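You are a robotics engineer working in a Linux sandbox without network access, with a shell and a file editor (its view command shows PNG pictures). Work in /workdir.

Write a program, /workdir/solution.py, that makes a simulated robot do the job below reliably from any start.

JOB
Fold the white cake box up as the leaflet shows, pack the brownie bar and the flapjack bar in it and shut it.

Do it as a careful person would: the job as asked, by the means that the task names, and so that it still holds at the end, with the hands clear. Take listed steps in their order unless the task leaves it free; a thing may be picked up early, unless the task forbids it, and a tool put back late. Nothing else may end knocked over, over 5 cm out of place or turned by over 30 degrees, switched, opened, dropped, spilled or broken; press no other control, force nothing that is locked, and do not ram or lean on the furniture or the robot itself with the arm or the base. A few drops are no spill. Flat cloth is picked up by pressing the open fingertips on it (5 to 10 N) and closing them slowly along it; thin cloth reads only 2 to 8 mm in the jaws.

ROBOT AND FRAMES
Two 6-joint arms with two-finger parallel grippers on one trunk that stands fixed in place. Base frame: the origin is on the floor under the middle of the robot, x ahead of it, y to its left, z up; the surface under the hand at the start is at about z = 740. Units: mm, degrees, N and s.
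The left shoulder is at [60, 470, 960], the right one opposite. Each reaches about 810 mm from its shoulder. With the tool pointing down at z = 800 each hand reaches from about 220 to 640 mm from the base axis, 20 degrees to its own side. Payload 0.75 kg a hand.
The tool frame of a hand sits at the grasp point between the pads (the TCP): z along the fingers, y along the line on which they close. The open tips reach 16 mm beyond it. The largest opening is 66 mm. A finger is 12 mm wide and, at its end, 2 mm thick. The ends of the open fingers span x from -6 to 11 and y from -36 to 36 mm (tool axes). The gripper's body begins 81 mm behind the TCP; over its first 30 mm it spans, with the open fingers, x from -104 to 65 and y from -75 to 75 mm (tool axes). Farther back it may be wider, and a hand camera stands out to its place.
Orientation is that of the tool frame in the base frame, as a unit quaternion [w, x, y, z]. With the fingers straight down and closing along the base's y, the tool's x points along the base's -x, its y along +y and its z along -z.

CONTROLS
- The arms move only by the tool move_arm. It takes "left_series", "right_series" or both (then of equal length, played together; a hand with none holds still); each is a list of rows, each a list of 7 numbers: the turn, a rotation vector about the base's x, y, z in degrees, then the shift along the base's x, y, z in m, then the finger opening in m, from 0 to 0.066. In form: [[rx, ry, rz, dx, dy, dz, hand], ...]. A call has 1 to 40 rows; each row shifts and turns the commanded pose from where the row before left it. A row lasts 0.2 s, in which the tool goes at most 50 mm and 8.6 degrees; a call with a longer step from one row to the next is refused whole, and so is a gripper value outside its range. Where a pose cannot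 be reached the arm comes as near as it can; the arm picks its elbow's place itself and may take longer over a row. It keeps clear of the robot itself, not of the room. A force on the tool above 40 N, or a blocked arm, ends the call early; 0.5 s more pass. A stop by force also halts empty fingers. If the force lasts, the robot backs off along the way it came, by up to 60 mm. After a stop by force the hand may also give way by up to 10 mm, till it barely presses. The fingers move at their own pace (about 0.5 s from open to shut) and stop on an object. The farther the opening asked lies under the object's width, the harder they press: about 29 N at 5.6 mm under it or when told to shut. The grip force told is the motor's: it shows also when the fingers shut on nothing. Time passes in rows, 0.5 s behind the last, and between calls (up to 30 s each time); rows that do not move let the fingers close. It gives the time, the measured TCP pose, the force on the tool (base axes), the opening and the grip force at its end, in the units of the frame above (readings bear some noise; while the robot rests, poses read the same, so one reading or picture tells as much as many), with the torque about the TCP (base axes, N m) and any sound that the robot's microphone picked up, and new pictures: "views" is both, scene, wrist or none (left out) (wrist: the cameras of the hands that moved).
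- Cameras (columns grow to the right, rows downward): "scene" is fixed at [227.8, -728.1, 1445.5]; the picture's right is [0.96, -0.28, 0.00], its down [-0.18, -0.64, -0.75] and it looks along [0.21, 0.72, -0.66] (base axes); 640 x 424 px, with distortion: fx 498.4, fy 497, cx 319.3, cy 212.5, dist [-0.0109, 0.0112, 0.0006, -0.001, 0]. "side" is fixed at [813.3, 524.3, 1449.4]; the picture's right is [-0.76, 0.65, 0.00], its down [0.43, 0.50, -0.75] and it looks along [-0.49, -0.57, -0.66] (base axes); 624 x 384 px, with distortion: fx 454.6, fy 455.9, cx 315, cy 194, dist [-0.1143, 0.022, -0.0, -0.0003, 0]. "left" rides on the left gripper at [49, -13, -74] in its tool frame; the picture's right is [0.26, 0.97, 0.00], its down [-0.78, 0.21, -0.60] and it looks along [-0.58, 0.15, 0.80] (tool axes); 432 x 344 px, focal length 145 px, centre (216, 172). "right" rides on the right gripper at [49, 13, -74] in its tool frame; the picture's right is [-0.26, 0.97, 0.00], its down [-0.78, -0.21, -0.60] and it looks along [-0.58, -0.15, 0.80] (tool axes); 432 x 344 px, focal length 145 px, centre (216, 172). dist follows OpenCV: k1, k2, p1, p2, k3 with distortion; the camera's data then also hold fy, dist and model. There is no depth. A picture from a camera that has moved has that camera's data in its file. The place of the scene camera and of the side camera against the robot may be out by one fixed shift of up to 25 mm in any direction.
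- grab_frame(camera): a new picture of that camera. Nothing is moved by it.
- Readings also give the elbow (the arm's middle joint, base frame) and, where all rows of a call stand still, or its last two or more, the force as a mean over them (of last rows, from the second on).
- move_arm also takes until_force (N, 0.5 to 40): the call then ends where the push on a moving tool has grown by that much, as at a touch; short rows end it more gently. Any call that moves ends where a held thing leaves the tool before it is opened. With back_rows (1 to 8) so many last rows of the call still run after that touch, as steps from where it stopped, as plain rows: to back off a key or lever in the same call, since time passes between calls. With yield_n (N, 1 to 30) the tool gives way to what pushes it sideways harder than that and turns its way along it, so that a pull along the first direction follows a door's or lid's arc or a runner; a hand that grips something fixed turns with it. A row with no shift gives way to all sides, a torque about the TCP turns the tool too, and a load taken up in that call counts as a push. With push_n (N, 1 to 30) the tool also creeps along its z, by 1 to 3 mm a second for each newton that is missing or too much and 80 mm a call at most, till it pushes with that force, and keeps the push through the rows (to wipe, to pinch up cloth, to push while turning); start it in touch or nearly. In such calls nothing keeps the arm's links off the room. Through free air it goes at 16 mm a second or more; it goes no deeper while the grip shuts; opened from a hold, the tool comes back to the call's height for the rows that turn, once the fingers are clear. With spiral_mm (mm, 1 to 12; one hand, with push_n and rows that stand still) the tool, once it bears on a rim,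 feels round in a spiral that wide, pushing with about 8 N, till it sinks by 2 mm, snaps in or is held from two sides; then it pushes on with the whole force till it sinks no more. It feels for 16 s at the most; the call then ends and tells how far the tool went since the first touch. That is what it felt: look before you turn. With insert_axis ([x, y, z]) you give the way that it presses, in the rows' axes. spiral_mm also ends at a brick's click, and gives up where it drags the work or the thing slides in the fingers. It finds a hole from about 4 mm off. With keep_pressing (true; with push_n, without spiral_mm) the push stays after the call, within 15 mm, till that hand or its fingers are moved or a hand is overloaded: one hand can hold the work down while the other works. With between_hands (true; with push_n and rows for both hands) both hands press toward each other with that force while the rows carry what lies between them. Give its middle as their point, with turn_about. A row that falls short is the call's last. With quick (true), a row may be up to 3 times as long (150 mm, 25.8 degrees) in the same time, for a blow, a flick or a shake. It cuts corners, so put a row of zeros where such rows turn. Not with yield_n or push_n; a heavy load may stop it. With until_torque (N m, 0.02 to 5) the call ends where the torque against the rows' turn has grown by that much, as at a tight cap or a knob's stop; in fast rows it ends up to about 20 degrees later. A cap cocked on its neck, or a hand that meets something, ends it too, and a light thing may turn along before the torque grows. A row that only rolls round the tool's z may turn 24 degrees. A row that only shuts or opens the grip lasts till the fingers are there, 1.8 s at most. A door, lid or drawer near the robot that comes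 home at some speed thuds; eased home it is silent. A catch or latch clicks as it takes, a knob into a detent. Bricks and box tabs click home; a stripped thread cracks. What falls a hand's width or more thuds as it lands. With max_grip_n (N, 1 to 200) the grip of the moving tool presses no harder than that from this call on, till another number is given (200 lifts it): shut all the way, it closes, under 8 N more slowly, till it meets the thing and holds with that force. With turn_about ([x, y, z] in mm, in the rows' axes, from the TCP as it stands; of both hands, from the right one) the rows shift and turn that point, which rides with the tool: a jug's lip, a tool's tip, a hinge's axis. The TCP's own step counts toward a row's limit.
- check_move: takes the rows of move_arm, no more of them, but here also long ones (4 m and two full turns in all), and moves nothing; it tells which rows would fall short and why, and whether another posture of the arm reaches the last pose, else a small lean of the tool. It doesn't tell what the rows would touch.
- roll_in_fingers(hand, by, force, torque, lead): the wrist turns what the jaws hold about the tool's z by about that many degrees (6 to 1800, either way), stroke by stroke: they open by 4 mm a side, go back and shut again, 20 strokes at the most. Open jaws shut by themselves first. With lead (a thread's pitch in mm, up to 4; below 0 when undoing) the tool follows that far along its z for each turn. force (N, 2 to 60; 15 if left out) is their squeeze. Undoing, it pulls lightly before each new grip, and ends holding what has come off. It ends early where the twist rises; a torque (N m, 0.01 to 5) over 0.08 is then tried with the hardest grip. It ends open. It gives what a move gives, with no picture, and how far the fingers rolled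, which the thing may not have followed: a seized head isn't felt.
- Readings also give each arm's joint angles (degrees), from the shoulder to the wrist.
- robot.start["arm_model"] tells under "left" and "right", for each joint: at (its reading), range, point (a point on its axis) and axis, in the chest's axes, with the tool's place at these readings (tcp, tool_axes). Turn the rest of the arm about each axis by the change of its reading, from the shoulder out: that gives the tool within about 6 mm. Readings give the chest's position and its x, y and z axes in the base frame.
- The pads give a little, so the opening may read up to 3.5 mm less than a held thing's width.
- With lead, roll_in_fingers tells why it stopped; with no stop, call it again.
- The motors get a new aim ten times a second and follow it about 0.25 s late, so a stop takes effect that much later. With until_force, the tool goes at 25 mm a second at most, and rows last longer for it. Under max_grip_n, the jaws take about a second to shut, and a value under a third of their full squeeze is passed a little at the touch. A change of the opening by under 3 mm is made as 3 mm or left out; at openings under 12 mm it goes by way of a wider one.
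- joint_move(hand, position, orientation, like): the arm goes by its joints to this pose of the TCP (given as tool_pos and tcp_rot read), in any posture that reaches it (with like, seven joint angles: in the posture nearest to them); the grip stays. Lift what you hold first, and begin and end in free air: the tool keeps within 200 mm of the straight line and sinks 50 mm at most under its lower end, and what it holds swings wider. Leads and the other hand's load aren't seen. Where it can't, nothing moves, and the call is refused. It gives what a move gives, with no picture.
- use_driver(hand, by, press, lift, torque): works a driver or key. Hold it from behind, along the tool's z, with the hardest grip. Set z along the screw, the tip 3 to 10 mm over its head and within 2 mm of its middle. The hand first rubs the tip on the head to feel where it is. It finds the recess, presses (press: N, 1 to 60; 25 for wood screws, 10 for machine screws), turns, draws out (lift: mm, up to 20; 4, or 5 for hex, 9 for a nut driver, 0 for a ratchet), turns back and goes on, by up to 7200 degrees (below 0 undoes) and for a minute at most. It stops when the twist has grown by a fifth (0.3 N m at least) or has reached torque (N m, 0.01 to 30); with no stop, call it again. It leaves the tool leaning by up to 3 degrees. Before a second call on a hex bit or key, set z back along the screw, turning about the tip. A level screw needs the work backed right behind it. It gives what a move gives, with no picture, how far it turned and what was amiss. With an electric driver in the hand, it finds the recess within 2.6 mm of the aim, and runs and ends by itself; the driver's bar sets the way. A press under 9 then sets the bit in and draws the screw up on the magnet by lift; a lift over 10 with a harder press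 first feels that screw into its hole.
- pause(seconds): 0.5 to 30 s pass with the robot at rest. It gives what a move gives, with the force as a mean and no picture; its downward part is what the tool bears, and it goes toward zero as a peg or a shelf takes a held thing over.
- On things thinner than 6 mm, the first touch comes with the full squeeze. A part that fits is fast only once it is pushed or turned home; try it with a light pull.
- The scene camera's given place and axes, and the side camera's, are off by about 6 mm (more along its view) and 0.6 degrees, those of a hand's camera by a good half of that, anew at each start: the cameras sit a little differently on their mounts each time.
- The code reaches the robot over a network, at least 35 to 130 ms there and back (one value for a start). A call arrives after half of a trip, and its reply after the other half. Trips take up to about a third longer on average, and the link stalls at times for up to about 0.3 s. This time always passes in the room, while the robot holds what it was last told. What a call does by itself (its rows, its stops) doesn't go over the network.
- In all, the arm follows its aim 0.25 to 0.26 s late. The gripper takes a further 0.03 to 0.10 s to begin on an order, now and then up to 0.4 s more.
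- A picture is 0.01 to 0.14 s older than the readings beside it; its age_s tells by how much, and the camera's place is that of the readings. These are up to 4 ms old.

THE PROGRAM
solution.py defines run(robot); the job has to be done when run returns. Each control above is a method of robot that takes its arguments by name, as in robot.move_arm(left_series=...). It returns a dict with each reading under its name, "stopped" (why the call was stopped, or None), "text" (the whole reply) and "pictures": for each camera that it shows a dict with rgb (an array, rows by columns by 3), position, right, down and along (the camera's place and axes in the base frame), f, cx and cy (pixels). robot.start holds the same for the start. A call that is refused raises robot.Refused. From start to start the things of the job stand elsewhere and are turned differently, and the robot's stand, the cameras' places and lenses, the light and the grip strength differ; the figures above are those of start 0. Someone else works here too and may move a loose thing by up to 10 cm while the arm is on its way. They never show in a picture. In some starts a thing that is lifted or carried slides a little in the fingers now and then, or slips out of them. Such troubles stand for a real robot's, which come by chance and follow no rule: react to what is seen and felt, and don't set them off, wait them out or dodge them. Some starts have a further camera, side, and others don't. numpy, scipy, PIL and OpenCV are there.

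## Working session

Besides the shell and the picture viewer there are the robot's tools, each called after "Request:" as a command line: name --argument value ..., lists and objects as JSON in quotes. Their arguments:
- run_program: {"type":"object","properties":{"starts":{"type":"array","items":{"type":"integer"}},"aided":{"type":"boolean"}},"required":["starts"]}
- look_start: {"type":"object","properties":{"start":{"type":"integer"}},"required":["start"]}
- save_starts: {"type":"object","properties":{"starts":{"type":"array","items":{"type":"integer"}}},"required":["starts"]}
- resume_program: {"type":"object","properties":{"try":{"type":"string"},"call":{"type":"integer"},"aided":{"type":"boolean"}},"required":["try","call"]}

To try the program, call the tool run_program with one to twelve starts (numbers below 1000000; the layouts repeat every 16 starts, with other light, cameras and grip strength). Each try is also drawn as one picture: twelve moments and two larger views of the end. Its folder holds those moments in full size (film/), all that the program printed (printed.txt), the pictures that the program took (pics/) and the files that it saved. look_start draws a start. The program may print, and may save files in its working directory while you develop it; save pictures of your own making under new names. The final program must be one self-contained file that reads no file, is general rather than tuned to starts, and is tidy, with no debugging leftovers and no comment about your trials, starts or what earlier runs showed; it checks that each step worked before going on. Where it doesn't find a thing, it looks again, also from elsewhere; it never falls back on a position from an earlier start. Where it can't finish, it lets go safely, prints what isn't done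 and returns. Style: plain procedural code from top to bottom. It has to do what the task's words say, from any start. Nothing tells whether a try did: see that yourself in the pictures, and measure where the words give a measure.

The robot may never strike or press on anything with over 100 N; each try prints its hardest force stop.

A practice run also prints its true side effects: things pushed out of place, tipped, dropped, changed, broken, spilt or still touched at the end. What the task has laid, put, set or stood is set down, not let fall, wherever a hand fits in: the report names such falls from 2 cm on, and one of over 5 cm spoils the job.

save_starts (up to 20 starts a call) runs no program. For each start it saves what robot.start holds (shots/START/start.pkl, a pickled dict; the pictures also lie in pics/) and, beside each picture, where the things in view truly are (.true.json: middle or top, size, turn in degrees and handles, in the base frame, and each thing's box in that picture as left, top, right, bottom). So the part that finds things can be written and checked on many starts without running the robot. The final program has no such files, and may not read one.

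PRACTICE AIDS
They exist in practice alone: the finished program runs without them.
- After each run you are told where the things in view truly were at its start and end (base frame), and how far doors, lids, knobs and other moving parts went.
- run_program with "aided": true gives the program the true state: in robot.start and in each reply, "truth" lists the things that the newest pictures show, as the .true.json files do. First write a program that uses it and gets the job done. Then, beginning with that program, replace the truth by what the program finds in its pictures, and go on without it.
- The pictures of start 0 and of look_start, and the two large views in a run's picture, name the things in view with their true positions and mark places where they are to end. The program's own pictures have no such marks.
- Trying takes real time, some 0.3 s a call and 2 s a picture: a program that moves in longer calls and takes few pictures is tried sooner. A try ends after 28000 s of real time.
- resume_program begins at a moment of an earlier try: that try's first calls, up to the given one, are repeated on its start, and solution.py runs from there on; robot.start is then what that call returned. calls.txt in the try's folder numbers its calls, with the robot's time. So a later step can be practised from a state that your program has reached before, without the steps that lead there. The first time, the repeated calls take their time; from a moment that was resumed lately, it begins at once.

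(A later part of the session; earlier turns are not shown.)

```bash
cd /workdir; cat vis.py; cat job1.py; cat dry.py; cat mk.sh out.sh; cat exp/e12.py
```

```text
# ---------------------------------------------------------------- the blank

# Box frame: origin under the middle of the floor, Y toward the front wall, X across, Z up.
CARD = 3.0
BAR = np.array([46.0, 100.0, 18.0])
BAR_END = np.array([(-23, 19), (23, 19), (23, 50), (-23, 50)], float)


def panels():
    """Each panel of the flat blank: its parent, the direction away from its hinge, and its corners from the hinge round."""
    def whole(*half):
        return list(half) + [(-x, y) for x, y in half[::-1]]

    table = {"floor": (None, (0, 0), whole((81.5, -86.7), (81.5, 86.7))),
             "front": ("floor", (0, 1), whole((83.3, 86.7), (83.3, 139.7))),
             "top": ("front", (0, 1), whole((83.3, 139.7), (83.3, 146.3))),
             "inner": ("top", (0, 1), whole((79.2, 146.3), (76.1, 198.8), (62, 198.8), (62, 201.7), (28, 201.7), (28, 198.8))),
             "back": ("floor", (0, -1), whole((81.8, -86.7), (81.8, -139.7))),
             "lid": ("back", (0, -1), whole((77.1, -139.7), (77.1, -303))),
             "flap": ("lid", (0, -1), whole((72.7, -303), (60.7, -347.9)))}
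    ear = np.array([(83, 83.2), (83, 143.6), (123, 143.6), (133.1, 123.5), (133.1, 83.2)])
    wing = np.array([(77.1, -145.5), (91.7, -150.7), (106.6, -166.6), (122.4, -195.2), (122.4, -278.9), (77.1, -296.6)])
    for side in (-1, 1):
        table["side", side] = "floor", (side, 0), np.array([(81.5, -84), (135, -84), (135, 84), (81.5, 84)]) * [side, 1]
        table["wing", side] = "lid", (side, 0), wing * [side, 1]
        for end in (-1, 1):
            table["ear", side, end] = ("side", side), (0, end), ear * [side, end]
    return {name: (parent, np.array([*outward, 0.0]), np.c_[corners, np.full(len(corners), CARD / 2)])
            for name, (parent, outward, corners) in table.items()}


def border(corners, spacing=6.0):
    """Points round a panel, with the border's direction at each."""
    points, along = [], []
    for a, b in zip(corners, np.roll(corners, -1, 0)):
        length = np.linalg.norm(b - a)
        if length > 10:
            for t in np.linspace(2.5 / length, 1 - 2.5 / length, max(2, int(length / spacing))):
                points.append(a + t * (b - a))
                along.append((b - a) / length)
    return np.array(points), np.array(along)


PANELS = panels()
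BORDERS = {name: border(corners) for name, (_, _, corners) in PANELS.items()}


def place_of(pose):
    """Origin and axes of something that lies on the table at (x, y, yaw in degrees)."""
    return np.array([pose[0], pose[1], TABLE]), turn([0, 0, np.radians(pose[2])])


def folded(pose, folds):
    """Origin and axes that take each panel from the flat blank to its place, with the creases at these angles."""
    places = {"floor": place_of(pose)}
    for name, (parent, outward, corners) in PANELS.items():
        if parent:
            origin, axes = places[parent]
            bent = axes @ turn(np.array([outward[1], -outward[0], 0]) * np.radians(folds.get(name, 0)))
            places[name] = origin + (axes - bent) @ corners[0], bent
    return places


# ---------------------------------------------------------------- cameras

def views_in(reply):
    """The pictures of a reply, each with its camera's data and its pixels sorted by colour."""
    views = []
    for name, picture in (reply.get("pictures") or {}).items():
        view = {key: picture[key] for key in ("f", "fy", "cx", "cy", "dist") if key in picture}
        place = np.array(picture["position"], float)
        axes = Rotation.from_matrix(np.column_stack([picture["right"], picture["down"], picture["along"]])).as_matrix()
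        if name in HANDS:
            arm = state[name]
            p, R = forward(arm, arm["q"])[:2]
            place, axes = arm.setdefault("mount", (R.T @ (place - p), R.T @ axes))
            view["q"] = arm["q"].copy()
        else:
            state.setdefault(name, {"cal": np.zeros(6)})
        rgb = np.asarray(picture["rgb"], np.float32)
        soft = cv2.GaussianBlur(rgb, (0, 0), 1.2)
        light = soft.mean(2)
        bright = light > np.percentile(light, 92)
        tint = np.log((soft[..., 1] + 4) / (soft[..., 0] + 4))
        tint -= np.percentile(tint[bright], 30)
        blue = np.log((soft[..., 2] + 4) / (soft[..., 1] + 4))
        blue -= np.median(blue[bright & (np.abs(tint) < 0.05)])
        view.update(name=name, place=place, axes=axes, rgb=rgb, red=cv2.GaussianBlur(rgb[..., 0], (0, 0), 0.6),
                    table=(tint > 0.14) & (light > 25),
                    card=(np.abs(tint) < 0.08) & (light > 0.55 * np.percentile(light, 95)),
                    brownie=(tint < -0.15) & (blue > -0.3) & (light > 20), flapjack=(tint < -0.06) & (blue < -0.4))
        views.append(view)
    return views


def camera_pose(view, cal=None):
    cal = state[view["name"]]["cal"] if cal is None else cal
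    p, R = true_pose(state[view["name"]], view["q"], cal) if "q" in view else (np.zeros(3), np.eye(3))
    return p + R @ (view["place"] + cal[-6:-3]), R @ turn(np.radians(cal[-3:])) @ view["axes"]


def project(view, points, pose=None):
    """Pixel (column, row) of each point; far outside the picture for points behind the camera."""
    place, axes = pose or camera_pose(view)
    local = (points - place) @ axes
    x, y = (local[..., :2] / np.maximum(local[..., 2:], 1e-3)).T
    if "dist" in view:
        k1, k2, p1, p2, k3 = view["dist"]
        r = np.minimum(x * x + y * y, 1.5)
        gain = 1 + k1 * r + k2 * r ** 2 + k3 * r ** 3
        x, y = x * gain + 2 * p1 * x * y + p2 * (r + 2 * x * x), y * gain + p1 * (r + 2 * y * y) + 2 * p2 * x * y
    return np.array([view["f"] * x + view["cx"], view.get("fy", view["f"]) * y + view["cy"]]).T - 0.5


def sample(image, pixels, order=1):
    pixels = pixels.clip(-9, 3000)
    return map_coordinates(image, [pixels[..., 1], pixels[..., 0]], output=np.float32, order=order, cval=0)


def table_grid(middle, reach, cell):
    """Points on the table round (x, y), rows along x and columns along y."""
    x, y = np.meshgrid(*(np.arange(m - r, m + r, cell) for m, r in zip(middle, reach)), indexing="ij")
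    return np.dstack([x, y, np.full(x.shape, TABLE)])


def best_match(seen, grid, shapes, margin, yaws):
    """Score and pose (x, y, yaw) at which `seen` is highest inside the shapes and lowest round them."""
    cell = grid[1, 0, 0] - grid[0, 0, 0]
    reach = int((np.linalg.norm(np.vstack(shapes), axis=1).max() + margin) / cell) + 1
    seen = np.pad(seen.astype(np.float32), reach)
    disc = cv2.getStructuringElement(cv2.MORPH_ELLIPSE, (2 * int(margin / cell) + 1,) * 2)
    best = (-np.inf, None)
    for yaw in yaws:
        inside = np.zeros((2 * reach + 1, 2 * reach + 1), np.uint8)
        for shape in shapes:
            corners = shape @ place_of((0, 0, yaw))[1][:2, :2].T / cell + reach
            cv2.fillPoly(inside, [np.round(corners[:, ::-1] * 16).astype(np.int32)], 1, shift=4)
        around = cv2.dilate(inside, disc) - inside
        score = cv2.matchTemplate(seen, (inside / inside.sum() - around / around.sum()).astype(np.float32), cv2.TM_CCORR)
        spot = np.unravel_index(score.argmax(), score.shape)
        if score[spot] > best[0]:
            best = (score[spot], np.array([*grid[spot][:2], yaw]))
    return best


def search_bar(views, name, near=None, floor=0.0):
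    """Score (1 at best) and pose of a bar's two coloured ends; its length lies along the pose's Y."""
    def match(grid, yaws):
        seen, count = 0.0, 0.0
        for view in views:
            low, high = (project(view, grid + [0, 0, floor + height]) for height in (1, BAR[2] - 1))
            colour = np.minimum(sample(view[name], low), sample(view[name], high))
            other = np.maximum(*(sample(view["table"] | view["card"], pixels) for pixels in (low, high)))
            weight = view["f"] / np.linalg.norm(grid - camera_pose(view)[0], axis=2)
            seen, count = seen + colour * weight, count + np.maximum(colour, other) * weight
        return best_match(seen / (count + 0.05), grid, [BAR_END, -BAR_END], 10, yaws)

    rough = match(table_grid(*((near[:2], (150, 150)) if near is not None else ((450, 0), (330, 560))), 4.0), range(0, 180, 10))[1]
    return match(table_grid(rough[:2], (75, 75), 1.0), rough[2] + np.arange(-10, 10.1, 1.0))


# ---------------------------------------------------------------- finding and measuring the box

def search_blank(views):
    """Score and rough pose of the flat blank: where its outline has card inside and table outside."""
    grid = table_grid((450, -100), (410, 700), 5.0)
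    seen = sum(sample(view["card"] * 1.0 - view["table"], project(view, grid), 0) for view in views)
    return best_match(np.clip(seen, -1.5, 1.5), grid, [corners[:, :2] for _, _, corners in PANELS.values()], 25, range(-180, 180, 4))


def silhouette(view, places, camera):
    """The pixels that the box covers."""
    mask = np.zeros(view["red"].shape, np.uint8)
    for name, (origin, axes) in places.items():
        corners = PANELS[name][2]
        ring = np.linspace(corners, np.roll(corners, -1, 0), 8, axis=1).reshape(-1, 3) @ axes.T + origin
        pixels = project(view, ring, camera).clip(-4000, 4000)
        cv2.fillPoly(mask, [np.round(pixels * 16).astype(np.int32)], 1, shift=4)
    return cv2.morphologyEx(mask, cv2.MORPH_CLOSE, np.ones((3, 3), np.uint8))


def find_edges(view, places, names, reach):
    """The points of the panels' outline that show as card against table within `reach` pixels, and where they show."""
    camera, edges = camera_pose(view), []
    covered = silhouette(view, places, camera)
    steps = np.arange(-reach - 4, reach + 4.01, 0.5)
    for name in names:
        (origin, axes), (flat, along) = places[name], BORDERS[name]
        flat = flat + [0, 0, np.sign((camera[0] - origin) @ axes[:, 2] - CARD / 2)]
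        pixels = project(view, origin + flat @ axes.T, camera)
        normal = (project(view, origin + (flat + along) @ axes.T, camera) - pixels)[:, ::-1] * [-1, 1]
        normal /= np.linalg.norm(normal, axis=1)[:, None] + 1e-9
        normal *= (sample(covered, pixels - 3.5 * normal, 0) - sample(covered, pixels + 3.5 * normal, 0))[:, None]
        line = pixels[:, None] + steps[None, :, None] * normal[:, None]
        red = sample(view["red"], line)
        drop = (red[:, 7:-9] - red[:, 9:-7]) * sample(view["table"], line[:, 16:], 0) * sample(view["card"], line[:, :-16], 0)
        k = drop.argmax(1).clip(1, drop.shape[1] - 2)
        a, b, c = (drop[np.arange(len(k)), k + i] for i in (-1, 0, 1))
        found = (b > 8) & (a > 0) & (c > 0) & (b >= a) & (b >= c)
        offset = steps[k + 8] + 0.5 * np.clip(0.5 * (a - c) / np.minimum(a - 2 * b + c, -1e-6), -1, 1)
        edges.append((name, flat[found], (pixels + offset[:, None] * normal)[found], normal[found]))
    return edges


def edge_errors(view, edges, places, cal):
    points = np.vstack([places[name][0] + flat @ places[name][1].T for name, flat, _, _ in edges])
    seen, normal = (np.vstack([edge[i] for edge in edges]) for i in (2, 3))
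    return ((project(view, points, camera_pose(view, cal)) - seen) * normal).sum(1)


ARM_DOUBT = np.array([0.5, 0.5, 0.5, 2.5, 2.5, 2.5, 0.4, 0.4, 0.4, 5, 5, 3, 4, 4, 4, 0.7, 0.7, 0.7])
CAMERA_DOUBT = np.array([15, 15, 15, 0.7, 0.7, 0.7])


def fit_box(views, reaches, creases=(), names=PANELS, calibrate=False):
    """Fit the box's pose and the angles of some creases, and if asked the errors of arms and cameras, to the pictures.

    Returns how many edge points of each picture agree with the fit."""
    def places_at(x):
        return folded(x[:3], {**state["folds"], **dict(zip(creases, x[3:]))})

    cameras = sorted({view["name"] for view in views}) if calibrate else []
    shape = 3 + len(creases)
    sizes = np.cumsum([shape] + [len(state[camera]["cal"]) for camera in cameras])
    slots = {camera: np.arange(sizes[i], sizes[i + 1]) for i, camera in enumerate(cameras)}
    x = np.concatenate([state["box"], [state["folds"].get(name, 0) for name in creases]] + [state[camera]["cal"] for camera in cameras])
    prior = np.concatenate([x[:shape], np.zeros(len(x) - shape)])
    doubt = np.concatenate([[30, 30, 10], [3] * len(creases)] + [ARM_DOUBT if camera in HANDS else CAMERA_DOUBT for camera in cameras])
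    for reach in reaches:
        scale = max(0.5, reach / 6)
        found = [find_edges(view, places_at(x), names, reach) for view in views]
        for _ in range(3):
            H, g, agreeing = np.diag(1.0 / doubt ** 2), (x - prior) / doubt ** 2, []
            trials = [places_at(y) for y in x[:shape] + 0.01 * np.eye(shape + 1, shape, -1)]
            for view, edges in zip(views, found):
                cal, slot = (x[slots[view["name"]]], slots[view["name"]]) if calibrate else (None, np.arange(0))
                errors = np.array([edge_errors(view, edges, places, cal) for places in trials]
                                  + [edge_errors(view, edges, trials[0], cal + step) for step in 0.01 * np.eye(len(slot))])
                e, J, slot = errors[0], (errors[1:] - errors[0]).T / 0.01, np.r_[0:shape, slot]
                weight = 1 / (1 + (e / scale) ** 2) / max(1.0, scale) ** 2
                H[np.ix_(slot, slot)] += J.T @ (J * weight[:, None])
                g[slot] += J.T @ (e * weight)
                agreeing.append(int((np.abs(e) < 1.5).sum()))
            x = x - np.linalg.solve(H, g)
        state["box"] = x[:3]
        state["folds"].update(zip(creases, x[3:shape]))
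        for camera in cameras:
            state[camera]["cal"] = x[slots[camera]]
    return np.array(agreeing)

# ---------------------------------------------------------------- poses and looks

WORK_POSE = np.array([390.0, -40.0, 0.0])   # where both arms reach all round the box
BASE = (0.0, 0.0, 0.0)
DOWN, ALONG_X, ALONG_Y = np.array([0, 0, -1.0]), np.array([1.0, 0, 0]), np.array([0, 1.0, 0])
# Fingertips, finger direction and closing direction of the right hand's calibration poses.
SURVEY = [((330, -180, 90), (0.2, 0.8, -1), (0, 1, 0)), ((420, -220, 130), (-0.5, 0.7, -1), (1, 0, 0)),
          ((400, -80, 100), (0, 0, -1), (1, 0, 0)), ((330, 20, 90), (0.4, -0.2, -1), (1, 1, 0)),
          ((370, -160, 100), (-0.5, -0.5, -1), (-1, 0, 0)), ((420, -80, 160), (-0.5, 0.7, -1), (-1, -1, 0)),
          ((380, 20, 160), (0.6, 0.4, -1), (-1, -1, 0)), ((350, -190, 160), (0.6, -0.6, -1), (-1, -1, 0))]


def at(tip, z, y, opening=0.0, finger=0, on=None):
    """A waypoint with the fingertips (or the one on this side of the jaws) at a point of the box frame."""
    origin, axes = place_of(state["box"] if on is None else on)
    R = axes @ frame(z, np.asarray(y, float))
    return origin + axes @ tip - R @ (TIP + [0, finger * opening / 2, 0]), R, opening


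def mirrored(hand, tip, z, y):
    """A pose given for the right hand, as it is for this hand."""
    flip = np.array([1, 1 if hand == "right" else -1, 1])
    return flip * tip, flip * z, flip * y * flip[1]


def rest(*hands, **options):
    """Take hands up and aside, where their cameras overlook the table."""
    ways = {}
    for hand in hands:
        up = raised(state[hand]["goal"], 130)
        ways[hand] = [up] + swing(hand, at(*mirrored(hand, (330, -300, 230), (0, 0.15, -1), ALONG_Y), 66, on=BASE), up)
    return move(**ways, step=35, degrees=8, **options)


def look(*cameras):
    return [view for camera in cameras for view in views_in(state["robot"].grab_frame(camera=camera))]


def grip(hand, opening, force=200):
    state[hand]["opening"] = opening
    rows = [[0.0] * 6 + [opening / 1000]] * 2
    return take_readings(state["robot"].move_arm(**{hand + "_series": rows}, max_grip_n=force))[hand + "_width"]


def calibrate(poses):
    """Find the flat blank, and the errors of the arms and cameras from pictures of it."""
    for _ in range(3):
        overview = views_in(rest(*HANDS, views="both"))
        views = []
        for hand in HANDS:
            for pose in poses:
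                views += views_in(move(**{hand: swing(hand, at(*mirrored(hand, *pose), 66, on=BASE))},
                                       step=35, degrees=8, views="wrist"))
            overview += views_in(rest(hand, views="wrist"))
        score, state["box"] = search_blank(overview + views)
        fit_box(overview, (20, 14, 9, 5), calibrate=True)
        agreeing = fit_box(overview + views, (20, 14, 9, 5, 3, 3), calibrate=True)
        for hand in HANDS:
            state[hand]["goal"] = true_pose(state[hand], state[hand]["q"])
        note("calibrate", score, agreeing, overview + views)
        if np.sum(agreeing < 25) <= len(agreeing) // 5:
            return
    raise Failed("the flat box isn't seen clearly")


def locate_blank(views):
    """Measure the flat blank's pose again; search for it if it isn't where it was."""
    if fit_box(views, (12, 7, 4, 3)).sum() < 60 * len(views):
        views = views + look("scene", *HANDS)
        state["box"] = search_blank(views)[1]
        if fit_box(views, (12, 7, 4, 3)).sum() < 150:
            raise Failed("the flat box isn't seen")


# ---------------------------------------------------------------- the bars

BARS = ("brownie", "flapjack")
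BAR_GRIP = 4.0      # N, well under what dents cake


def find_bar(name):
    """Pose of a bar, seen from the resting hands or else from over the table's left half."""
    views = views_in(rest(*HANDS, views="both"))
    for tip in ((400, 200, 200), (450, 50, 200), None):
        score, pose = search_bar(views, name)
        if score > 0.45:
            return pose
        if tip:
            views = views_in(travel("left", at(tip, (0.2, -0.3, -1), ALONG_Y, 66, on=BASE), 180, views="both"))
    raise Failed("the %s bar isn't seen" % name)


def over_bar(pose, height, lean, opening=66):
    """Waypoint of the left hand across a bar, with a lean across and along it."""
    return at((0, 0, height), (lean[0], -lean[1], -1), ALONG_X, opening, on=pose)


def plan_carry(pose, goals):
    """The way round and the lean with which the left hand reaches a bar and one of the goals."""
    for lean in [(across, along) for across in (0, 0.12, -0.12) for along in (0, 0.3, 0.55, 0.85)]:
        options = []
        for source in (pose, pose + [0, 0, 180]):
            for goal in goals:
                q = [posture("left", over_bar(place, height, lean)) for place in (source, goal) for height in (5, 70)]
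                if all(angles is not None and angles[2] > 0.4 for angles in q):
                    options.append((abs(q[0][5] - 0.5) + abs(q[2][5] - 0.5), source, goal))
        if options:
            return (*min(options, key=lambda option: option[0])[1:], lean)
    return None


def carry_bar(name, pose, goals, floor=0.0, clearance=10.0):
    """Pick a bar up lightly with the left hand and set it down at a goal.  False if it got away."""
    for _ in range(4):
        plan = plan_carry(pose, goals)
        if plan is None:
            return False
        pose, goal, lean = plan
        hover = over_bar(pose, 36, lean)
        if np.linalg.norm(hover[0] - state["left"]["goal"][0]) > 40:
            travel("left", hover, 90)
        score, seen = search_bar(views_in(move(left=swing("left", hover), views="wrist")), name, pose)
        note("bar", name, score, pose, seen, lean)
        if score < 0.4:
            return False
        seen[2] = pose[2] + (seen[2] - pose[2] + 90) % 180 - 90
        shift, pose = np.abs(seen - pose), seen
        if shift.max() < 8:
            break
    else:
        return False
    move(left=over_bar(pose, 28, lean))
    settle("left", within=2)
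    move(left=over_bar(pose, 8, lean), step=8)
    width = grip("left", 0, BAR_GRIP)
    note("gripped", width)
    if abs(width - BAR[0]) < 6:
        height = 8 + floor + clearance
        up = over_bar(pose, height, lean, 0)
        way = [up] + [raised(step, height) for step in swing("left", over_bar(goal, height, lean, 0), up)]
        move(left=way, step=20)
        settle("left", within=2)
        if abs(state["left"]["width"] - BAR[0]) < 6:
            move(left=over_bar(goal, 7 + floor, lean, 0), step=6, free=False)
    held = abs(state["left"]["width"] - BAR[0]) < 6
    note("set down", state["left"]["width"])
    grip("left", 55 if floor else 66)
    move(left=raised(state["left"]["goal"], 80), step=12)
    return held


def clear_bars():
    """Put the bars that lie where the box will be worked on aside, as far as the left hand reaches them."""
    for _ in range(6):
        views = views_in(rest(*HANDS, views="both"))
        bars = {}
        for name in BARS:
            score, pose = search_bar(views, name)
            bars[name] = pose if score > 0.45 else find_bar(name)
        for name, other in (BARS, BARS[::-1]):
            pose = bars[name]
            nearest = pose[1] - np.abs(place_of(pose)[1][1, :2]) @ BAR[:2] / 2
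            spots = [np.array([x, 290.0, 0.0]) for x in (480, 330, 405) if np.hypot(*(bars[other][:2] - [x, 290])) > 120]
            goals = [spot + [0, 0, yaw] for spot in spots[:1] for yaw in (0, 45, 90)]
            if nearest < WORK_POSE[1] + 240 and plan_carry(pose, goals):
                carry_bar(name, pose, goals)
                break
        else:
            return


# ---------------------------------------------------------------- sliding the box

def slide(goal, spots):
    """Press the shut fingers on spots of the card and slide it to a pose."""
    leans = {"left": (0.3, -0.6, -1), "right": (0, 0.1, -1)}

    def fingers(pose, height):
        origin, axes = place_of(pose)
        return {hand: at(origin + axes @ [*spot, height] - [0, 0, TABLE], leans[hand], ALONG_Y, on=BASE)
                for hand, spot in spots.items()}

    start = state["box"].copy()
    for hand, pose in fingers(start, 30).items():
        travel(hand, pose)
    locate_blank(look(*spots))
    if np.abs(state["box"] - start).max() > 10:
        return
    start = state["box"].copy()
    move(**fingers(start, 14), step=8)
    move(**fingers(start, -2), step=5, free=False)
    count = int(max(np.linalg.norm((goal - start)[:2]) / 12, abs(goal[2] - start[2]) / 4)) + 1
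    path = [fingers(start + (goal - start) * (i + 1) / count, -2) for i in range(count)]
    move(**{hand: [poses[hand] for poses in path] for hand in spots}, free=False)
    note("slid", *spots)
    state["box"] = goal.copy()
    locate_blank(views_in(move(**fingers(goal, 70), step=15, views="both")))


def bring_blank():
    """Slide the flat blank to the work pose, with the bars out of its way."""
    for _ in range(6):
        clear_bars()
        locate_blank(look("scene", *HANDS))
        off = WORK_POSE - state["box"]
        note("blank", off)
        if np.abs(off[:2]).max() < 8 and abs(off[2]) < 3:
            return
        origin, axes = place_of(state["box"])
        beyond = np.hypot(*((origin + axes @ [0, 50, 0])[:2] - state["left"]["point"][1][:2])) - 660
        if beyond > 0:
            slide(state["box"] + [*unit(off[:2]) * (beyond + 30), 0], {"right": (0, -180)})
        else:
            slide(WORK_POSE, {"left": (0, 50), "right": (0, -180)})
    raise Failed("the flat box doesn't slide to where both hands reach it")
# offline kinematic stand-in for the robot, with a rough clearance model
import pickle,sys,numpy as np
def hand_balls(p,R,w):
    B=[]
    for s in(-1,1):
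        for z,r in((13,3),(5,6),(-8,9),(-25,13),(-45,17),(-68,21)): B.append((3,s*(w/2+r),z,r))
    for y in range(-60,61,20): B.append((0,y,-97,20))
    for y in(-14,14): B+=[(50,y,-84,19),(30,y,-100,16),(-92,y,-115,22),(-60,y,-115,16)]
    for z in(-125,-160,-200): B.append((0,0,z,36))
    B=np.array(B,float); return p+B[:,:3]@R.T,B[:,3]
def balls(g,hand,q=None,w=None):
    arm=g['state'][hand]; q=arm['q'] if q is None else q; p,R=g['true_pose'](arm,q); P=g['forward'](arm,q)[2]
    c,r=hand_balls(p,R,arm['opening'] if w is None else w); t=np.linspace(0,1,7)[:,None]
    return np.vstack([c,P[2]+t*(P[4]-P[2])]),np.r_[r,np.full(7,36.)]
def gap(a,b): return (np.linalg.norm(a[0][:,None]-b[0][None],axis=2)-a[1][:,None]-b[1][None]).min()
def room(b):
    c,r=b; body=np.arange(len(r))>=12
    plate=(np.hypot(np.maximum(c[:,0]-190,0),np.maximum(c[:,2]-835,0))-r).min()
    leaf=(np.maximum((545-c[:,0])*.81+(c[:,2]-740)*.59,c[:,2]-1005)-r).min()
    return plate,leaf,(c[body,2]-740-r[body]).min()
class Dry:
    class Refused(Exception): pass
    def __init__(s,g,st=10):
        s.g=g; s.start=pickle.load(open(f'/workdir/shots/{st}/start.pkl','rb')); s.q=None; s.t=0; s.reset(); s.extra=None
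    def reset(s): s.worst=np.full(5,999.); s.q5=999; s.q6=0; s.q3=999; s.q4=0
    def report(s,tag):
        print(f'{tag:28s} t={s.t:.0f} hands {s.worst[0]:.0f} plate {s.worst[1]:.0f} leaf {s.worst[2]:.0f} table {s.worst[3]:.0f} extra {s.worst[4]:.0f} q3>{s.q3:.0f} |q4|<{s.q4:.0f} q5>{s.q5:.0f} |q6|<{s.q6:.0f}'); s.reset()
    def move_arm(s,left_series=None,right_series=None,**k):
        g=s.g; S=g['state']
        if s.q is None: s.q={h:S[h]['aim'].copy() for h in g['HANDS']}; s.w={h:66. for h in g['HANDS']}
        ser={h:v for h,v in(('left',left_series),('right',right_series)) if v}; n=len(list(ser.values())[0]); s.t+=n*.2+.6; assert n<=40
        cmd={h:g['forward'](S[h],s.q[h])[:2] for h in ser}
        for i in range(n):
            for h,rows in ser.items():
                r=np.array(rows[i]); assert np.linalg.norm(r[:3])<=8.6 and np.linalg.norm(r[3:6])<=.05
                cmd[h]=(cmd[h][0]+r[3:6]*1000,g['turn'](np.radians(r[:3]))@cmd[h][1]); s.q[h],e=g['inverse'](S[h],*cmd[h],s.q[h]); s.w[h]=r[6]*1000
                if e>1: print("SHORT",h,e)
                d=np.degrees(s.q[h]); s.q5=min(s.q5,d[4]); s.q6=max(s.q6,abs(d[5])); s.q3=min(s.q3,d[2]); s.q4=max(s.q4,abs(d[3]))
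            b={h:balls(g,h,s.q[h],s.w[h]) for h in s.q}
            for h in ser: s.worst=np.minimum(s.worst,[gap(b['left'],b['right']),*room(b[h]),s.extra(b[h]) if s.extra else 999])
        return s.reply()
    def reply(s):
        g=s.g; r={'stopped':None,'text':'','pictures':{}}
        for h in s.q:
            p,R=g['forward'](g['state'][h],s.q[h])[:2]; x,y,z,w=g['Rotation'].from_matrix(R).as_quat()
            r.update({h+'_tool_pos':p,h+'_tcp_rot':[w,x,y,z],h+'_joint angles':np.insert(np.degrees(s.q[h]),2,0),h+'_width':s.w[h],h+'_wrist_force':[0,0,0],h+'_grip_force':0})
        return r
    def pause(s,seconds): s.t+=seconds; return s.reply()
    def grab_frame(s,camera): return {'pictures':{}}
#!/bin/bash
cat "$@" > /workdir/solution.py; python3 -m py_compile /workdir/solution.py
#!/bin/bash
n=$(ls -d /workdir/runs/* | tail -1 | xargs basename | cut -c1-3); for d in /workdir/runs/${n}_*; do echo "== $d"; if [ -n "$1" ]; then grep -E "$1" $d/out.txt; else cat $d/out.txt; fi; done
def run(robot):
    robot=Spy(robot); set_up(robot)
    try:
        calibrate(SURVEY[::2]); bring_blank(); calibrate(SURVEY); check('cal')
        raise_sides(); check('sides')
    except Failed as e: say('FAILED',e)
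    finally: dump()
```

```bash
cd /workdir; ls runs; ls runs/027_start13; cat mont.py; cat lg.py; ls start0 start0/pics
```

```text
002_start10
003_start10
004_start10
004_start15
005_start10
006_start10
007_start10
008_start10
009_start10
010_start10
011_start10
012_start10
013_start10
013_start13
013_start6
014_start13
015_start13
016_start13
017_start13
018_start13
019_start13
020_start13
021_start13
022_start13
023_start13
024_start13
025_start13
026_start13
027_start13
calls.txt
cp_end.pkl
cp_front.pkl
cp_lifted.pkl
film
film.png
log.pkl
out.txt
pics
printed.txt
solution.py
import sys,cv2,numpy as np
# mont.py out cols scale files...
out,cols,sc=sys.argv[1],int(sys.argv[2]),float(sys.argv[3])
ims=[]
for f in sys.argv[4:]:
    crop=None
    if '@' in f: f,c=f.split('@'); crop=list(map(int,c.split(',')))
    im=cv2.imread(f)
    if crop: im=im[crop[1]:crop[3],crop[0]:crop[2]]
    im=(255*(im/255.)**0.7).astype('u1')
    im=cv2.resize(im,None,fx=sc,fy=sc,interpolation=cv2.INTER_CUBIC if sc>1 else cv2.INTER_AREA)
    cv2.putText(im,f.split('/')[-1][:-4],(3,12),0,0.42,(0,255,255),1); ims.append(im)
h=max(i.shape[0] for i in ims); w=max(i.shape[1] for i in ims)
M=np.zeros((h*((len(ims)+cols-1)//cols),w*cols,3),'u1')
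for k,i in enumerate(ims): M[k//cols*h:k//cols*h+i.shape[0],k%cols*w:k%cols*w+i.shape[1]]=i
cv2.imwrite(out,M)
# offline access to a run's log:  exec(open('lg.py').read()); V=load('018_start13')
import pickle,sys
exec(open('/workdir/core.py').read()+open('/workdir/vis.py').read()+open('/workdir/job1.py').read())
np.set_printoptions(precision=1,suppress=True,linewidth=250)
SHORT = {'right side': 'RS', 'left side': 'LS', 'right front ear': 'RFE', 'left front ear': 'LFE', 'right back ear': 'RBE', 'left back ear': 'LBE', 'front wall': 'FW', 'wall top': 'WT', 'inner wall': 'IW', 'back wall': 'BW', 'lid': 'LID', 'right lid wing': 'RW', 'left lid wing': 'LW', 'lid flap': 'LF'}
def truth(r):
    t = r.get('truth', [])
    if isinstance(t, dict): t = t['things']
    return {a['name'].replace('white cake box ', '').replace('white cake ', ''): a for a in t}
def load(run):
    state.clear(); state.update(pickle.load(open(f'/workdir/runs/{run}/cp_end.pkl','rb'))[1]); V={}
    for n,r,q,b in pickle.load(open(f'/workdir/runs/{run}/log.pkl','rb')):
        for h in HANDS: state[h]['q']=q[h]
        t=truth(r); take_readings(r); q={h:state[h]['q'].copy() for h in HANDS}
        for v in views_in(r):
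            v['truth']=t; v['est']=b; v['ang']={s:t[k]['now'] for k,s in SHORT.items() if k in t}; v['qs']=q
            if 'box' in t: v['box']=np.r_[t['box']['centre'][:2],(t['box']['yaw']+360)%360-180]
            V[n,v['name']]=v
    return V
def top(v,box,z=3,xr=(-150,150),yr=(-360,220),s=2.):
    X,Y=np.meshgrid(np.arange(*xr,1/s),np.arange(*yr,1/s),indexing='ij'); o,B=place_of(box)
    px=project(v,o+np.dstack([X,Y,np.full(X.shape,z)])@B.T).astype('f4')
    im=cv2.remap(v['rgb'],px[...,0],px[...,1],cv2.INTER_CUBIC).clip(0,255).astype('u1')[...,::-1].copy()
    for x in range(-200,201,20):
        i=int((x-xr[0])*s)
        if 0<=i<im.shape[0]: cv2.line(im,(0,i),(12,i),(0,255,255)); cv2.putText(im,str(x),(14,i+4),0,.35,(0,255,255))
    for y in range(-400,301,20):
        j=int((y-yr[0])*s)
        if 0<=j<im.shape[1]: cv2.line(im,(j,0),(j,12),(0,255,255)); cv2.putText(im,str(y),(j-10,24),0,.35,(0,255,255))
    return im
NAME = {'RS': ('side', -1), 'LS': ('side', 1), 'RFE': ('ear', -1, 1), 'LFE': ('ear', 1, 1), 'RBE': ('ear', -1, -1), 'LBE': ('ear', 1, -1), 'FW': 'front', 'WT': 'top', 'IW': 'inner', 'BW': 'back', 'LID': 'lid', 'RW': ('wing', -1), 'LW': ('wing', 1), 'LF': 'flap'}
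def est(): return ' '.join(f"{s}={state['folds'][n]:.0f}" for s, n in NAME.items() if n in state['folds'])
def draw(v,s=2):
    im=cv2.resize((255*(v['rgb']/255)**.7).astype('u1')[...,::-1].copy(),None,fx=s,fy=s)
    for n,(o,A) in folded(state['box'],state['folds']).items():
        for p in project(v,o+BORDERS[n][0]@A.T):
            if abs(p).max()<2000: cv2.circle(im,tuple(((p+.5)*s).astype(int).tolist()),1,(0,0,255),-1)
    return im
start0:
pics

start0/pics:
000_left.json
000_left.png
000_right.json
000_right.png
000_scene.json
000_scene.png
000_side.json
000_side.png
```

View /workdir/runs/027_start13/film.png

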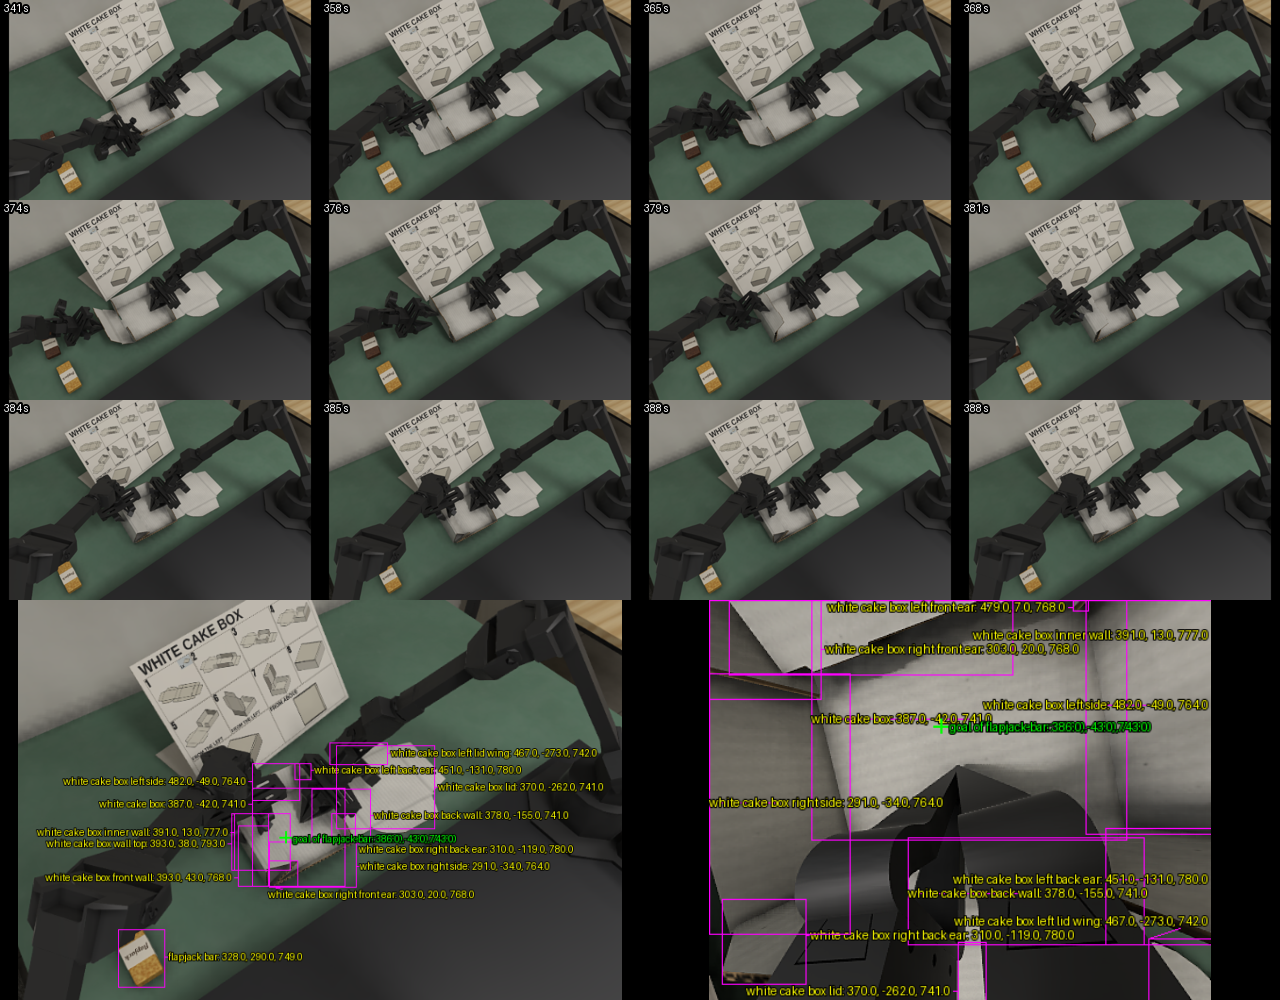

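```bash
cd /workdir; cat runs/027_start13/out.txt; ls v | head -80; cat runs/021_start13/out.txt
```

```text
#164 under L tip=[ -4.3 167.4  29. ] miss=[-4.3 -0.9 -1.4] F=[-2.  1. -9.] w=50 dbox [-1.3  1.7  0.2] RS=65 LS=63 RFE=87 LFE=87 RBE=90 LBE=88 FW=3 WT=11 IW=4
#165 up L tip=[ -3.1 139.8  72.8] miss=[-3.1  2.6 -3.4] F=[ 1.  4. -9.] w=51 dbox [-1.3  1.7  0.2] FW=26 WT=21 IW=10
#166 up L tip=[ -0.1  56.5 105.3] miss=[-0.1  0.4 -0.2] F=[-10.  10.   3.] w=50 dbox [-1.3  1.7  0.2] RFE=93 LFE=94 FW=89 WT=18 IW=8
#167 free L tip=[ -2.7 193.6 106.2] miss=[-2.7  0.3 -2.2] F=[10. -6. -8.] w=53 dbox [-1.3  1.7  0.2] RFE=87 LFE=87 FW=42 WT=11 IW=4
CHECKPOINT lifted 167
#168 beside L tip=[ -0.7 180.5  39.6] miss=[-0.7  0.4 -0.4] F=[-9.  5.  4.] w=0 
#169 half L tip=[ -1.  152.8  56.2] miss=[-1.   0.2 -0.5] F=[-0.  1. -7.] w=0 dbox [-1.3  1.7  0.2] 
#170 upright L tip=[  1.2 108.9  70.3] miss=[1.2 0.2 0.4] F=[-8.  7.  4.] w=45 dbox [-1.3  1.7  0.2] FW=80 WT=12
#171 roll L tip=[ 1.  87.5 67.4] miss=[1.  1.  0.4] F=[-9.  9.  5.] w=51 dbox [-1.3  1.7  0.2] RFE=100 LFE=101 FW=94 WT=15 IW=6
#172 roll L tip=[ 1.1 70.5 61.1] miss=[ 1.1 -0.2  1.8] F=[-10.  10.   6.] w=51 dbox [-1.3  0.7  0.2] RS=64 RFE=124 LFE=121 FW=102 WT=25 IW=11
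#173 roll L tip=[ 1.2 61.7 53.7] miss=[ 1.2 -4.4  8.7] F=[-9.  9.  6.] w=47 dbox [-1.3  0.7  0.2] RS=63 LS=61 RFE=138 LFE=137 FW=106 WT=41 IW=14
#174 roll L tip=[ 1.2 57.5 47. ] miss=[ 1.2 -9.5 15. ] F=[-9.  7. 10.] w=40 dbox [-1.3  0.7  0.2] RFE=153 LFE=153 FW=109 WT=57
#175 roll L tip=[ 1.2 63.5 36.1] miss=[ 1.2 -9.  13.1] F=[-8.  7.  8.] w=28 dbox [-1.3  0.7  0.2] RS=60 LS=59 RFE=170 LFE=170 WT=99 IW=10
#176 roll L tip=[ 1.1 67.6 37.4] miss=[  1.1 -10.4  17.4] F=[ 0. -1. 12.] w=18 dbox [-1.3  0.7  0.2] RS=58 LS=58 RFE=171 LFE=171 FW=107 WT=122 IW=4
#178 pinch L tip=[ 1.4 69.4 37.2] miss=[ 1.4 -8.6 17.2] F=[ 0. -0. 15.] w=16 dbox [-1.3  0.7  0.2] FW=105 WT=136 IW=-8
#180 open L tip=[ 1.5 70.  37.5] miss=[ 1.5 -8.  17.5] F=[ 1. -2.  1.] w=31 dbox [-1.3  0.7  0.2] RFE=163 LFE=163 FW=94 WT=115 IW=4
CHECKPOINT front 180
a.png
b.png
blank.png
leaf.png
sc0.png
sc1.png
sc2.png
sc3.png
#119 located [155   1  39] [389.  -42.5  -3.9] RS=68 LS=68 | true dbox [-2.   1.5 -0.1] RS=70 LS=67
#120 beside R tip=[ 113.1 -132.9   17.2] miss=[1.1 2.3 2.2] F=[-13.  -6.   5.] w=0 
#122 pinched R tip=[ 87.8 -48.5  20.7] miss=[ 1.8 -1.3  0.7] F=[-10.  -9.   6.] w=14 dbox [-1.   1.5 -0.1] RS=70 LS=74 LBE=172
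#127 located [115   3   9] [389.3 -42.4  -3.9] RS=70 LS=68 LBE=88 | true dbox [-1.3  1.4 -0.1] RS=70 LS=64 LBE=88
#128 beside R tip=[-111.9 -135.    16. ] miss=[0.1 0.2 1. ] F=[-6. -7.  6.] w=0 
#130 pinched R tip=[-85.4 -45.3  22.2] miss=[0.6 1.9 2.2] F=[-4. -8.  7.] w=14 dbox [-1.3  2.4 -0.1] RS=76 LS=64 RBE=170 LBE=88
#135 touch R tip=[  0.7 -33.4   5.7] miss=[0.7 1.6 3.7] F=[-9. -9. 10.] w=0 
#136 press R tip=[  0.9 -33.5   5.3] miss=[0. 0. 0.] F=[11.  9. 26.] w=0 
#142 located [226  36   3] [389.2 -42.1  -3.9] RS=70 LS=66 RBE=88 LBE=88 | true dbox [-1.2  2.1 -0.1] RS=66 LS=64 RBE=90 LBE=88
#143 beside L tip=[113.  133.7  15.8] miss=[ 1.  -1.5  0.8] F=[-13.   7.   5.] w=0 
#145 pinched L tip=[84.9 47.  22.4] miss=[-1.1 -0.2  2.4] F=[-14.  11.   6.] w=14 dbox [-2.2  1.1 -0.1] RS=66 LS=77 LFE=169 RBE=90 LBE=88
#150 located [236  29   3] [389.  -42.8  -4.2] RS=66 LS=66 LFE=88 RBE=88 LBE=88 | true dbox [-2.   1.8  0.2] RS=66 LS=63 LFE=87 RBE=90 LBE=88
#151 beside L tip=[-112.8  135.    14.7] miss=[-0.8 -0.2 -0.3] F=[-4.  7.  6.] w=0 
#153 pinched L tip=[-85.6  46.9  21.8] miss=[ 0.4 -0.3  1.8] F=[-7.  8.  7.] w=14 dbox [-2.   1.8  0.2] RS=77 LS=63 RFE=170 LFE=87 RBE=90 LBE=88
CHECKPOINT ears 154
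#157 located [180  33   3] [388.3 -42.7  -4.2] RS=66 LS=66 RFE=88 LFE=88 RBE=88 LBE=88 | true dbox [-1.3  1.7  0.2] RS=65 LS=63 RFE=87 LFE=87 RBE=90 LBE=88
#159 in L tip=[ -1.3 165.7   2.1] miss=[-1.3  0.8  0.5] F=[-8. 15. 12.] w=66 
#160 arc L tip=[ -6.7 136.6  68. ] miss=[-6.7 -9.1  1.1] F=[-1.  2. -7.] w=66 dbox [-1.3  1.7  0.2] RS=65 LS=63 RFE=87 LFE=87 RBE=90 LBE=88 FW=1
#161 off L tip=[  0.8 174.2  74.2] miss=[0.8 0.3 0.3] F=[10. -9. -5.] w=66 dbox [-1.3  1.7  0.2] RS=65 LS=63 RFE=87 LFE=87 RBE=90 LBE=88 FW=1
CHECKPOINT lifted 161
#163 beside L tip=[ -1.6 210.4  20.7] miss=[-1.6  0.3 -1.3] F=[-7.  3.  6.] w=0 
#164 upright L tip=[ -1.3 108.7  75. ] miss=[-1.3  1.1 -0.8] F=[-9.  7.  5.] w=50 dbox [-1.3  1.7  0.2] RS=65 LS=63 RFE=87 LFE=87 RBE=90 LBE=88 FW=1
#165 roll L tip=[-0.3 84.  71.5] miss=[-0.3 -0.   0. ] F=[-8.  7.  6.] w=50 dbox [-1.3  1.7  0.2] RS=65 LS=63 RFE=87 LFE=87 RBE=90 LBE=88 FW=1
#166 roll L tip=[ 0.9 71.5 59.1] miss=[ 0.9  0.8 -0.2] F=[-10.   7.   4.] w=53 dbox [-1.3  1.7  0.2] RS=65 LS=63 RFE=87 LFE=87 RBE=90 LBE=88 FW=1
#167 roll L tip=[-2.3 66.8 45.3] miss=[-2.3  0.7  0.3] F=[-12.  11.   3.] w=47 dbox [-1.3  1.7  0.2] RS=65 LS=63 RFE=87 LFE=87 RBE=90 LBE=88 FW=1
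#168 roll L tip=[-1.9 68.8 32.8] miss=[-1.9  1.8  0.8] F=[-11.  12.   3.] w=40 dbox [-1.3  1.7  0.2] RS=65 LS=63 RFE=87 LFE=87 RBE=90 LBE=88 FW=1
#169 roll L tip=[-0.3 73.3 24. ] miss=[-0.3  0.8  1. ] F=[-12.  14.   2.] w=27 dbox [-1.3  1.7  0.2] RS=65 LS=63 RFE=87 LFE=87 RBE=90 LBE=88 FW=1
#170 roll L tip=[-0.5 79.4 21.1] miss=[-0.5  1.4  1.1] F=[-12.  15.   3.] w=16 dbox [-1.3  1.7  0.2] RS=65 LS=63 RFE=87 LFE=87 RBE=90 LBE=88 FW=1
#172 pinch L tip=[-0.9 79.2 21.1] miss=[-0.9  1.2  1.1] F=[-9. 13.  2.] w=4 dbox [-1.3  1.7  0.2] RS=65 LS=63 RFE=87 LFE=87 RBE=90 LBE=88 FW=1
#174 open L tip=[-0.8 79.1 21.2] miss=[-0.8  1.1  1.2] F=[-3.  2. -0.] w=30 dbox [-1.3  1.7  0.2] RS=65 LS=63 RFE=87 LFE=87 RBE=90 LBE=88 FW=1
CHECKPOINT front 174
```

```bash
cd /workdir; sed -n '/^def hold/,/^def locate_box/p' runs/016_start13/solution.py | head -70; cat runs/016_start13/out.txt; cat runs/017_start13/out.txt | head -30
```

```text
def hold(hand, spot, z, y, toward=(0, 0), force=HOLD):
    """Press the shut fingertips on a spot of the flat card, leaning a little toward where the other hand will push from."""
    travel(hand, at((*spot, 16), z, y))
    settle(hand, within=2, tries=2)
    move(**{hand: at((*spot, 2), z, y)}, step=4, free=False)
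    note("touch", hand)
    bear(hand, place_of(state["box"])[1] @ [6 * toward[0], 6 * toward[1], -force])
    note("press", hand)


def pad_by(hinge, outward, y):
    """Waypoints for the pad of an open hand beside a flat flap: by distance outward from its hinge, height and push."""
    outward = np.array([*outward, 0.0])

    def pad(distance, height, push=(0, 0)):
        pose = at([*hinge, height] + distance * outward, DOWN - 0.08 * outward, y, 66, np.sign(outward @ y))
        return *pose, place_of(state["box"])[1] @ (push[0] * outward - push[1] * DOWN)

    return pad


def break_crease(hand, pad, length, push=14.0):
    """Lift a flat flap's edge by the friction of a pad, so that it stays a little off the table."""
    travel(hand, pad(length + 6, 14), 75)
    move(**{hand: [pad(length + 6, -1), pad(length + 6, -1, (0, -7)), pad(length - 1, -1, (-9, -7))]}, step=5, free=False)
    note("in", hand)
    arc = [pad(length * np.cos(a), length * np.sin(a), (-push * np.cos(a) - 3 * np.sin(a), 3 * np.cos(a) - push * np.sin(a)))
           for a in np.radians([0, 8, 17, 26, 35])]
    move(**{hand: arc}, step=10, free=False, views="both")
    note("arc", hand)
    move(**{hand: pad(length + 8, 0.6 * length + 4)}, step=10, free=False, views="both")
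    note("off", hand)


def fold_over(hand, pad, length, path):
    """Catch the lifted edge of a flap on the pad and lead it over, along a path of (distance, height)."""
    move(**{hand: [pad(length + 8, 2), pad(length - 2, 2)]}, step=8, free=False)
    arc = [pad((length - 12) * np.cos(a), 2 + (length - 12) * np.sin(a)) for a in np.radians([10, 25, 45, 70])]
    move(**{hand: arc}, step=6, free=False, views="both")
    note("up", hand)
    move(**{hand: [pad(*point) for point in path]}, step=6, free=False, views="both")
    note("over", hand)
    move(**{hand: [pad(0, length - 10), pad(25, length + 15)]}, step=10, views="both")
    note("free", hand)


def raise_sides():
    hold("left", (0, 25), (0.1, -0.65, -1), -ALONG_X)
    for side in (-1, 1):
        bear("left", place_of(state["box"])[1] @ [6 * side, 0, -HOLD])
        pad = pad_by((side * 81.5, -55), (side, 0), ALONG_X)
        break_crease("right", pad, 53.5)
        fold_over("right", pad, 53.5, [(-12, 38), (-28, 24, (-4, -4))])
        locate_box(look("right", "left"), -140)


def locate_box(views, below):
#92 touch L tip=[ 0.7 22.7  5.8] miss=[ 0.7 -2.3  3.8] F=[-8.  9.  9.] w=0 
#93 press L tip=[ 0.5 22.4  5.3] miss=[0. 0. 0.] F=[ 14. -16.  23.] w=0 
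#96 in R tip=[-105.3  -54.8    2. ] miss=[-4.2  0.2  0.4] F=[-14.  -7.  13.] w=66 
#97 arc R tip=[-92.6 -56.   30.8] miss=[-0.2 -1.  -2.5] F=[-12.   1.  -8.] w=66 dbox [-1.6  1.   0.7] RS=33
#98 off R tip=[-108.8  -55.4   39.8] miss=[ 1.3 -0.4  1. ] F=[ 7. 13. -5.] w=66 dbox [-1.6  1.   0.7] RS=11
#100 up R tip=[-69.3 -56.7  41.9] miss=[-6.5 -1.7 -1.7] F=[-6. -4. -8.] w=66 dbox [-1.6  1.   0.7] RS=68
#101 over R tip=[-22.5 -54.4  27.9] miss=[-1.9  0.6  1.3] F=[-16. -14.  10.] w=66 dbox [-1.6  1.   0.7] RS=138 RFE=-6 RBE=-6
#102 free R tip=[-74.2 -55.1  72.8] miss=[-0.6 -0.1  1.6] F=[ 9. 12. -5.] w=66 dbox [-1.6  1.   0.7] RS=70
#104 located [53  0] [391.3 -43.2  -2.6]
#107 in R tip=[101.4 -55.6   2.2] miss=[ 0.3 -0.6  0.6] F=[29. 18.  0.] w=66 
#108 arc R tip=[ 90.8 -58.1  30.1] miss=[-1.6 -3.1 -3.2] F=[33. 17. -2.] w=66 dbox [-3.3  2.2 -1.4] RS=70 LS=31
#109 off R tip=[107.5 -56.1  37.8] miss=[-2.6 -1.1 -1. ] F=[-24. -18.   1.] w=66 dbox [-4.3  2.2 -1.4] RS=70 LS=10
#111 up R tip=[ 67.3 -53.9  48.6] miss=[4.5 1.1 5. ] F=[22. 18. -2.] w=66 dbox [-4.3  2.2 -1.4] RS=70 LS=67
#112 over R tip=[ 21.6 -54.3  31.3] miss=[1.  0.7 4.6] F=[15. 11.  0.] w=66 dbox [-4.3  2.2 -1.4] RS=70 LS=132
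#113 free R tip=[ 72.  -58.2  69.8] miss=[-1.6 -3.2 -1.3] F=[-18. -16.  -0.] w=66 dbox [-4.3  2.2 -1.4] RS=70 LS=67
#115 located [68  0] [389.1 -42.5  -3.8]
CHECKPOINT sides 115
#117 beside R tip=[ 121.7 -117.8   28.6] miss=[-0.3  1.4  0.6] F=[4. 2. 4.] w=0 
#118 square R tip=[ 105.6 -103.4   32.7] miss=[ 23.6 -28.2   4.7] F=[ -8. -30.   9.] w=59 dbox [-1.1  2.5 -0.2] tilt 1 RS=70 LS=104 LBE=21 FW=1 BW=-4 LID=3
#119 pinched R tip=[110.2 -75.8  32.9] miss=[ 23.2 -27.6   4.9] F=[16. -9.  1.] w=11 dbox [5.9 7.5 4.8] RS=70 LS=92 LBE=10
  STOP 120 stopped in row 5 (left hand): the force on the tool passed its limit at 49 N (the readings are from after the stop); the commanded pose is now the mea
#120 free R tip=[114.8 -72.9  44.7] miss=[0. 0. 0.] F=[5. 4. 4.] w=50 dbox [-5.1  6.5  1.8] RS=70 LS=89 LBE=8
#122 beside R tip=[-123.7 -120.4   22.3] miss=[-1.7 -1.2 -5.7] F=[-1.  0.  6.] w=0 
#123 square R tip=[-82.1 -74.9  29.8] miss=[-0.1  0.3  1.8] F=[ -9. -11.   3.] w=60 dbox [53.9 56.5  2.8] RS=68 LS=67 RBE=2 LBE=8
#124 pinched R tip=[-86.  -47.9  30.3] miss=[1.  0.3 2.3] F=[ -8. -11.   3.] w=12 dbox [53.9 56.5  2.8] RS=68 LS=67 RBE=1 LBE=8
#125 free R tip=[-95.6 -51.8  74. ] miss=[-2.6 -3.6 -6. ] F=[-0. -2. -8.] w=50 dbox [53.9 56.5  2.8] RS=68 LS=67 RBE=1 LBE=8
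#130 touch R tip=[  0.4 -29.6   5.7] miss=[0.4 0.4 3.7] F=[ -8. -10.  11.] w=0 
#131 press R tip=[  0.9 -29.7   5.4] miss=[0. 0. 0.] F=[ 5.  7. 28.] w=0 
#133 beside L tip=[134.3 107.3  60.1] miss=[ 12.3 -11.9  32.1] F=[ 3. -2.  4.] w=0 
#134 square L tip=[95.3 70.2 49.6] miss=[13.3 -5.4 20.2] F=[-13.  12.   2.] w=60 dbox [52.9 58.5  3.8] RS=68 LS=67 RBE=1 LBE=8
#135 pinched L tip=[101.6  43.   58.9] miss=[14.6 -5.2 30.6] F=[ 19. -16.  -4.] w=12 dbox [52.9 58.5  3.8] RS=68 LS=67 RBE=1 LBE=8
#136 free L tip=[116.5  34.9 126.9] miss=[ 23.5 -13.6  45.8] F=[-4.  3. -6.] w=50 dbox [52.9 58.5  3.8] RS=68 LS=67 RBE=1 LBE=8
#138 beside L tip=[-122.4  121.    42.8] miss=[-0.4  1.8 14.8] F=[ 1. -2.  6.] w=0 
#139 square L tip=[-75.   68.9  34.6] miss=[ 6.9 -5.8  8. ] F=[-1.  1.  5.] w=60 dbox [52.9 57.5  3.8] RS=88 LS=67 RBE=-3 LBE=8
#140 pinched L tip=[-77.7  43.   33.5] miss=[ 9.3 -5.2  5.8] F=[-7. 11.  2.] w=12 dbox [52.9 57.5  3.8] RS=70 LS=67 RBE=-1 LBE=8
#141 free L tip=[-75.4  30.3 112.9] miss=[ 17.6 -17.6  34. ] F=[ 0.  1. -8.] w=50 dbox [52.9 57.5  3.8] RS=70 LS=67 RBE=-1 LBE=8
CHECKPOINT ears 141
```

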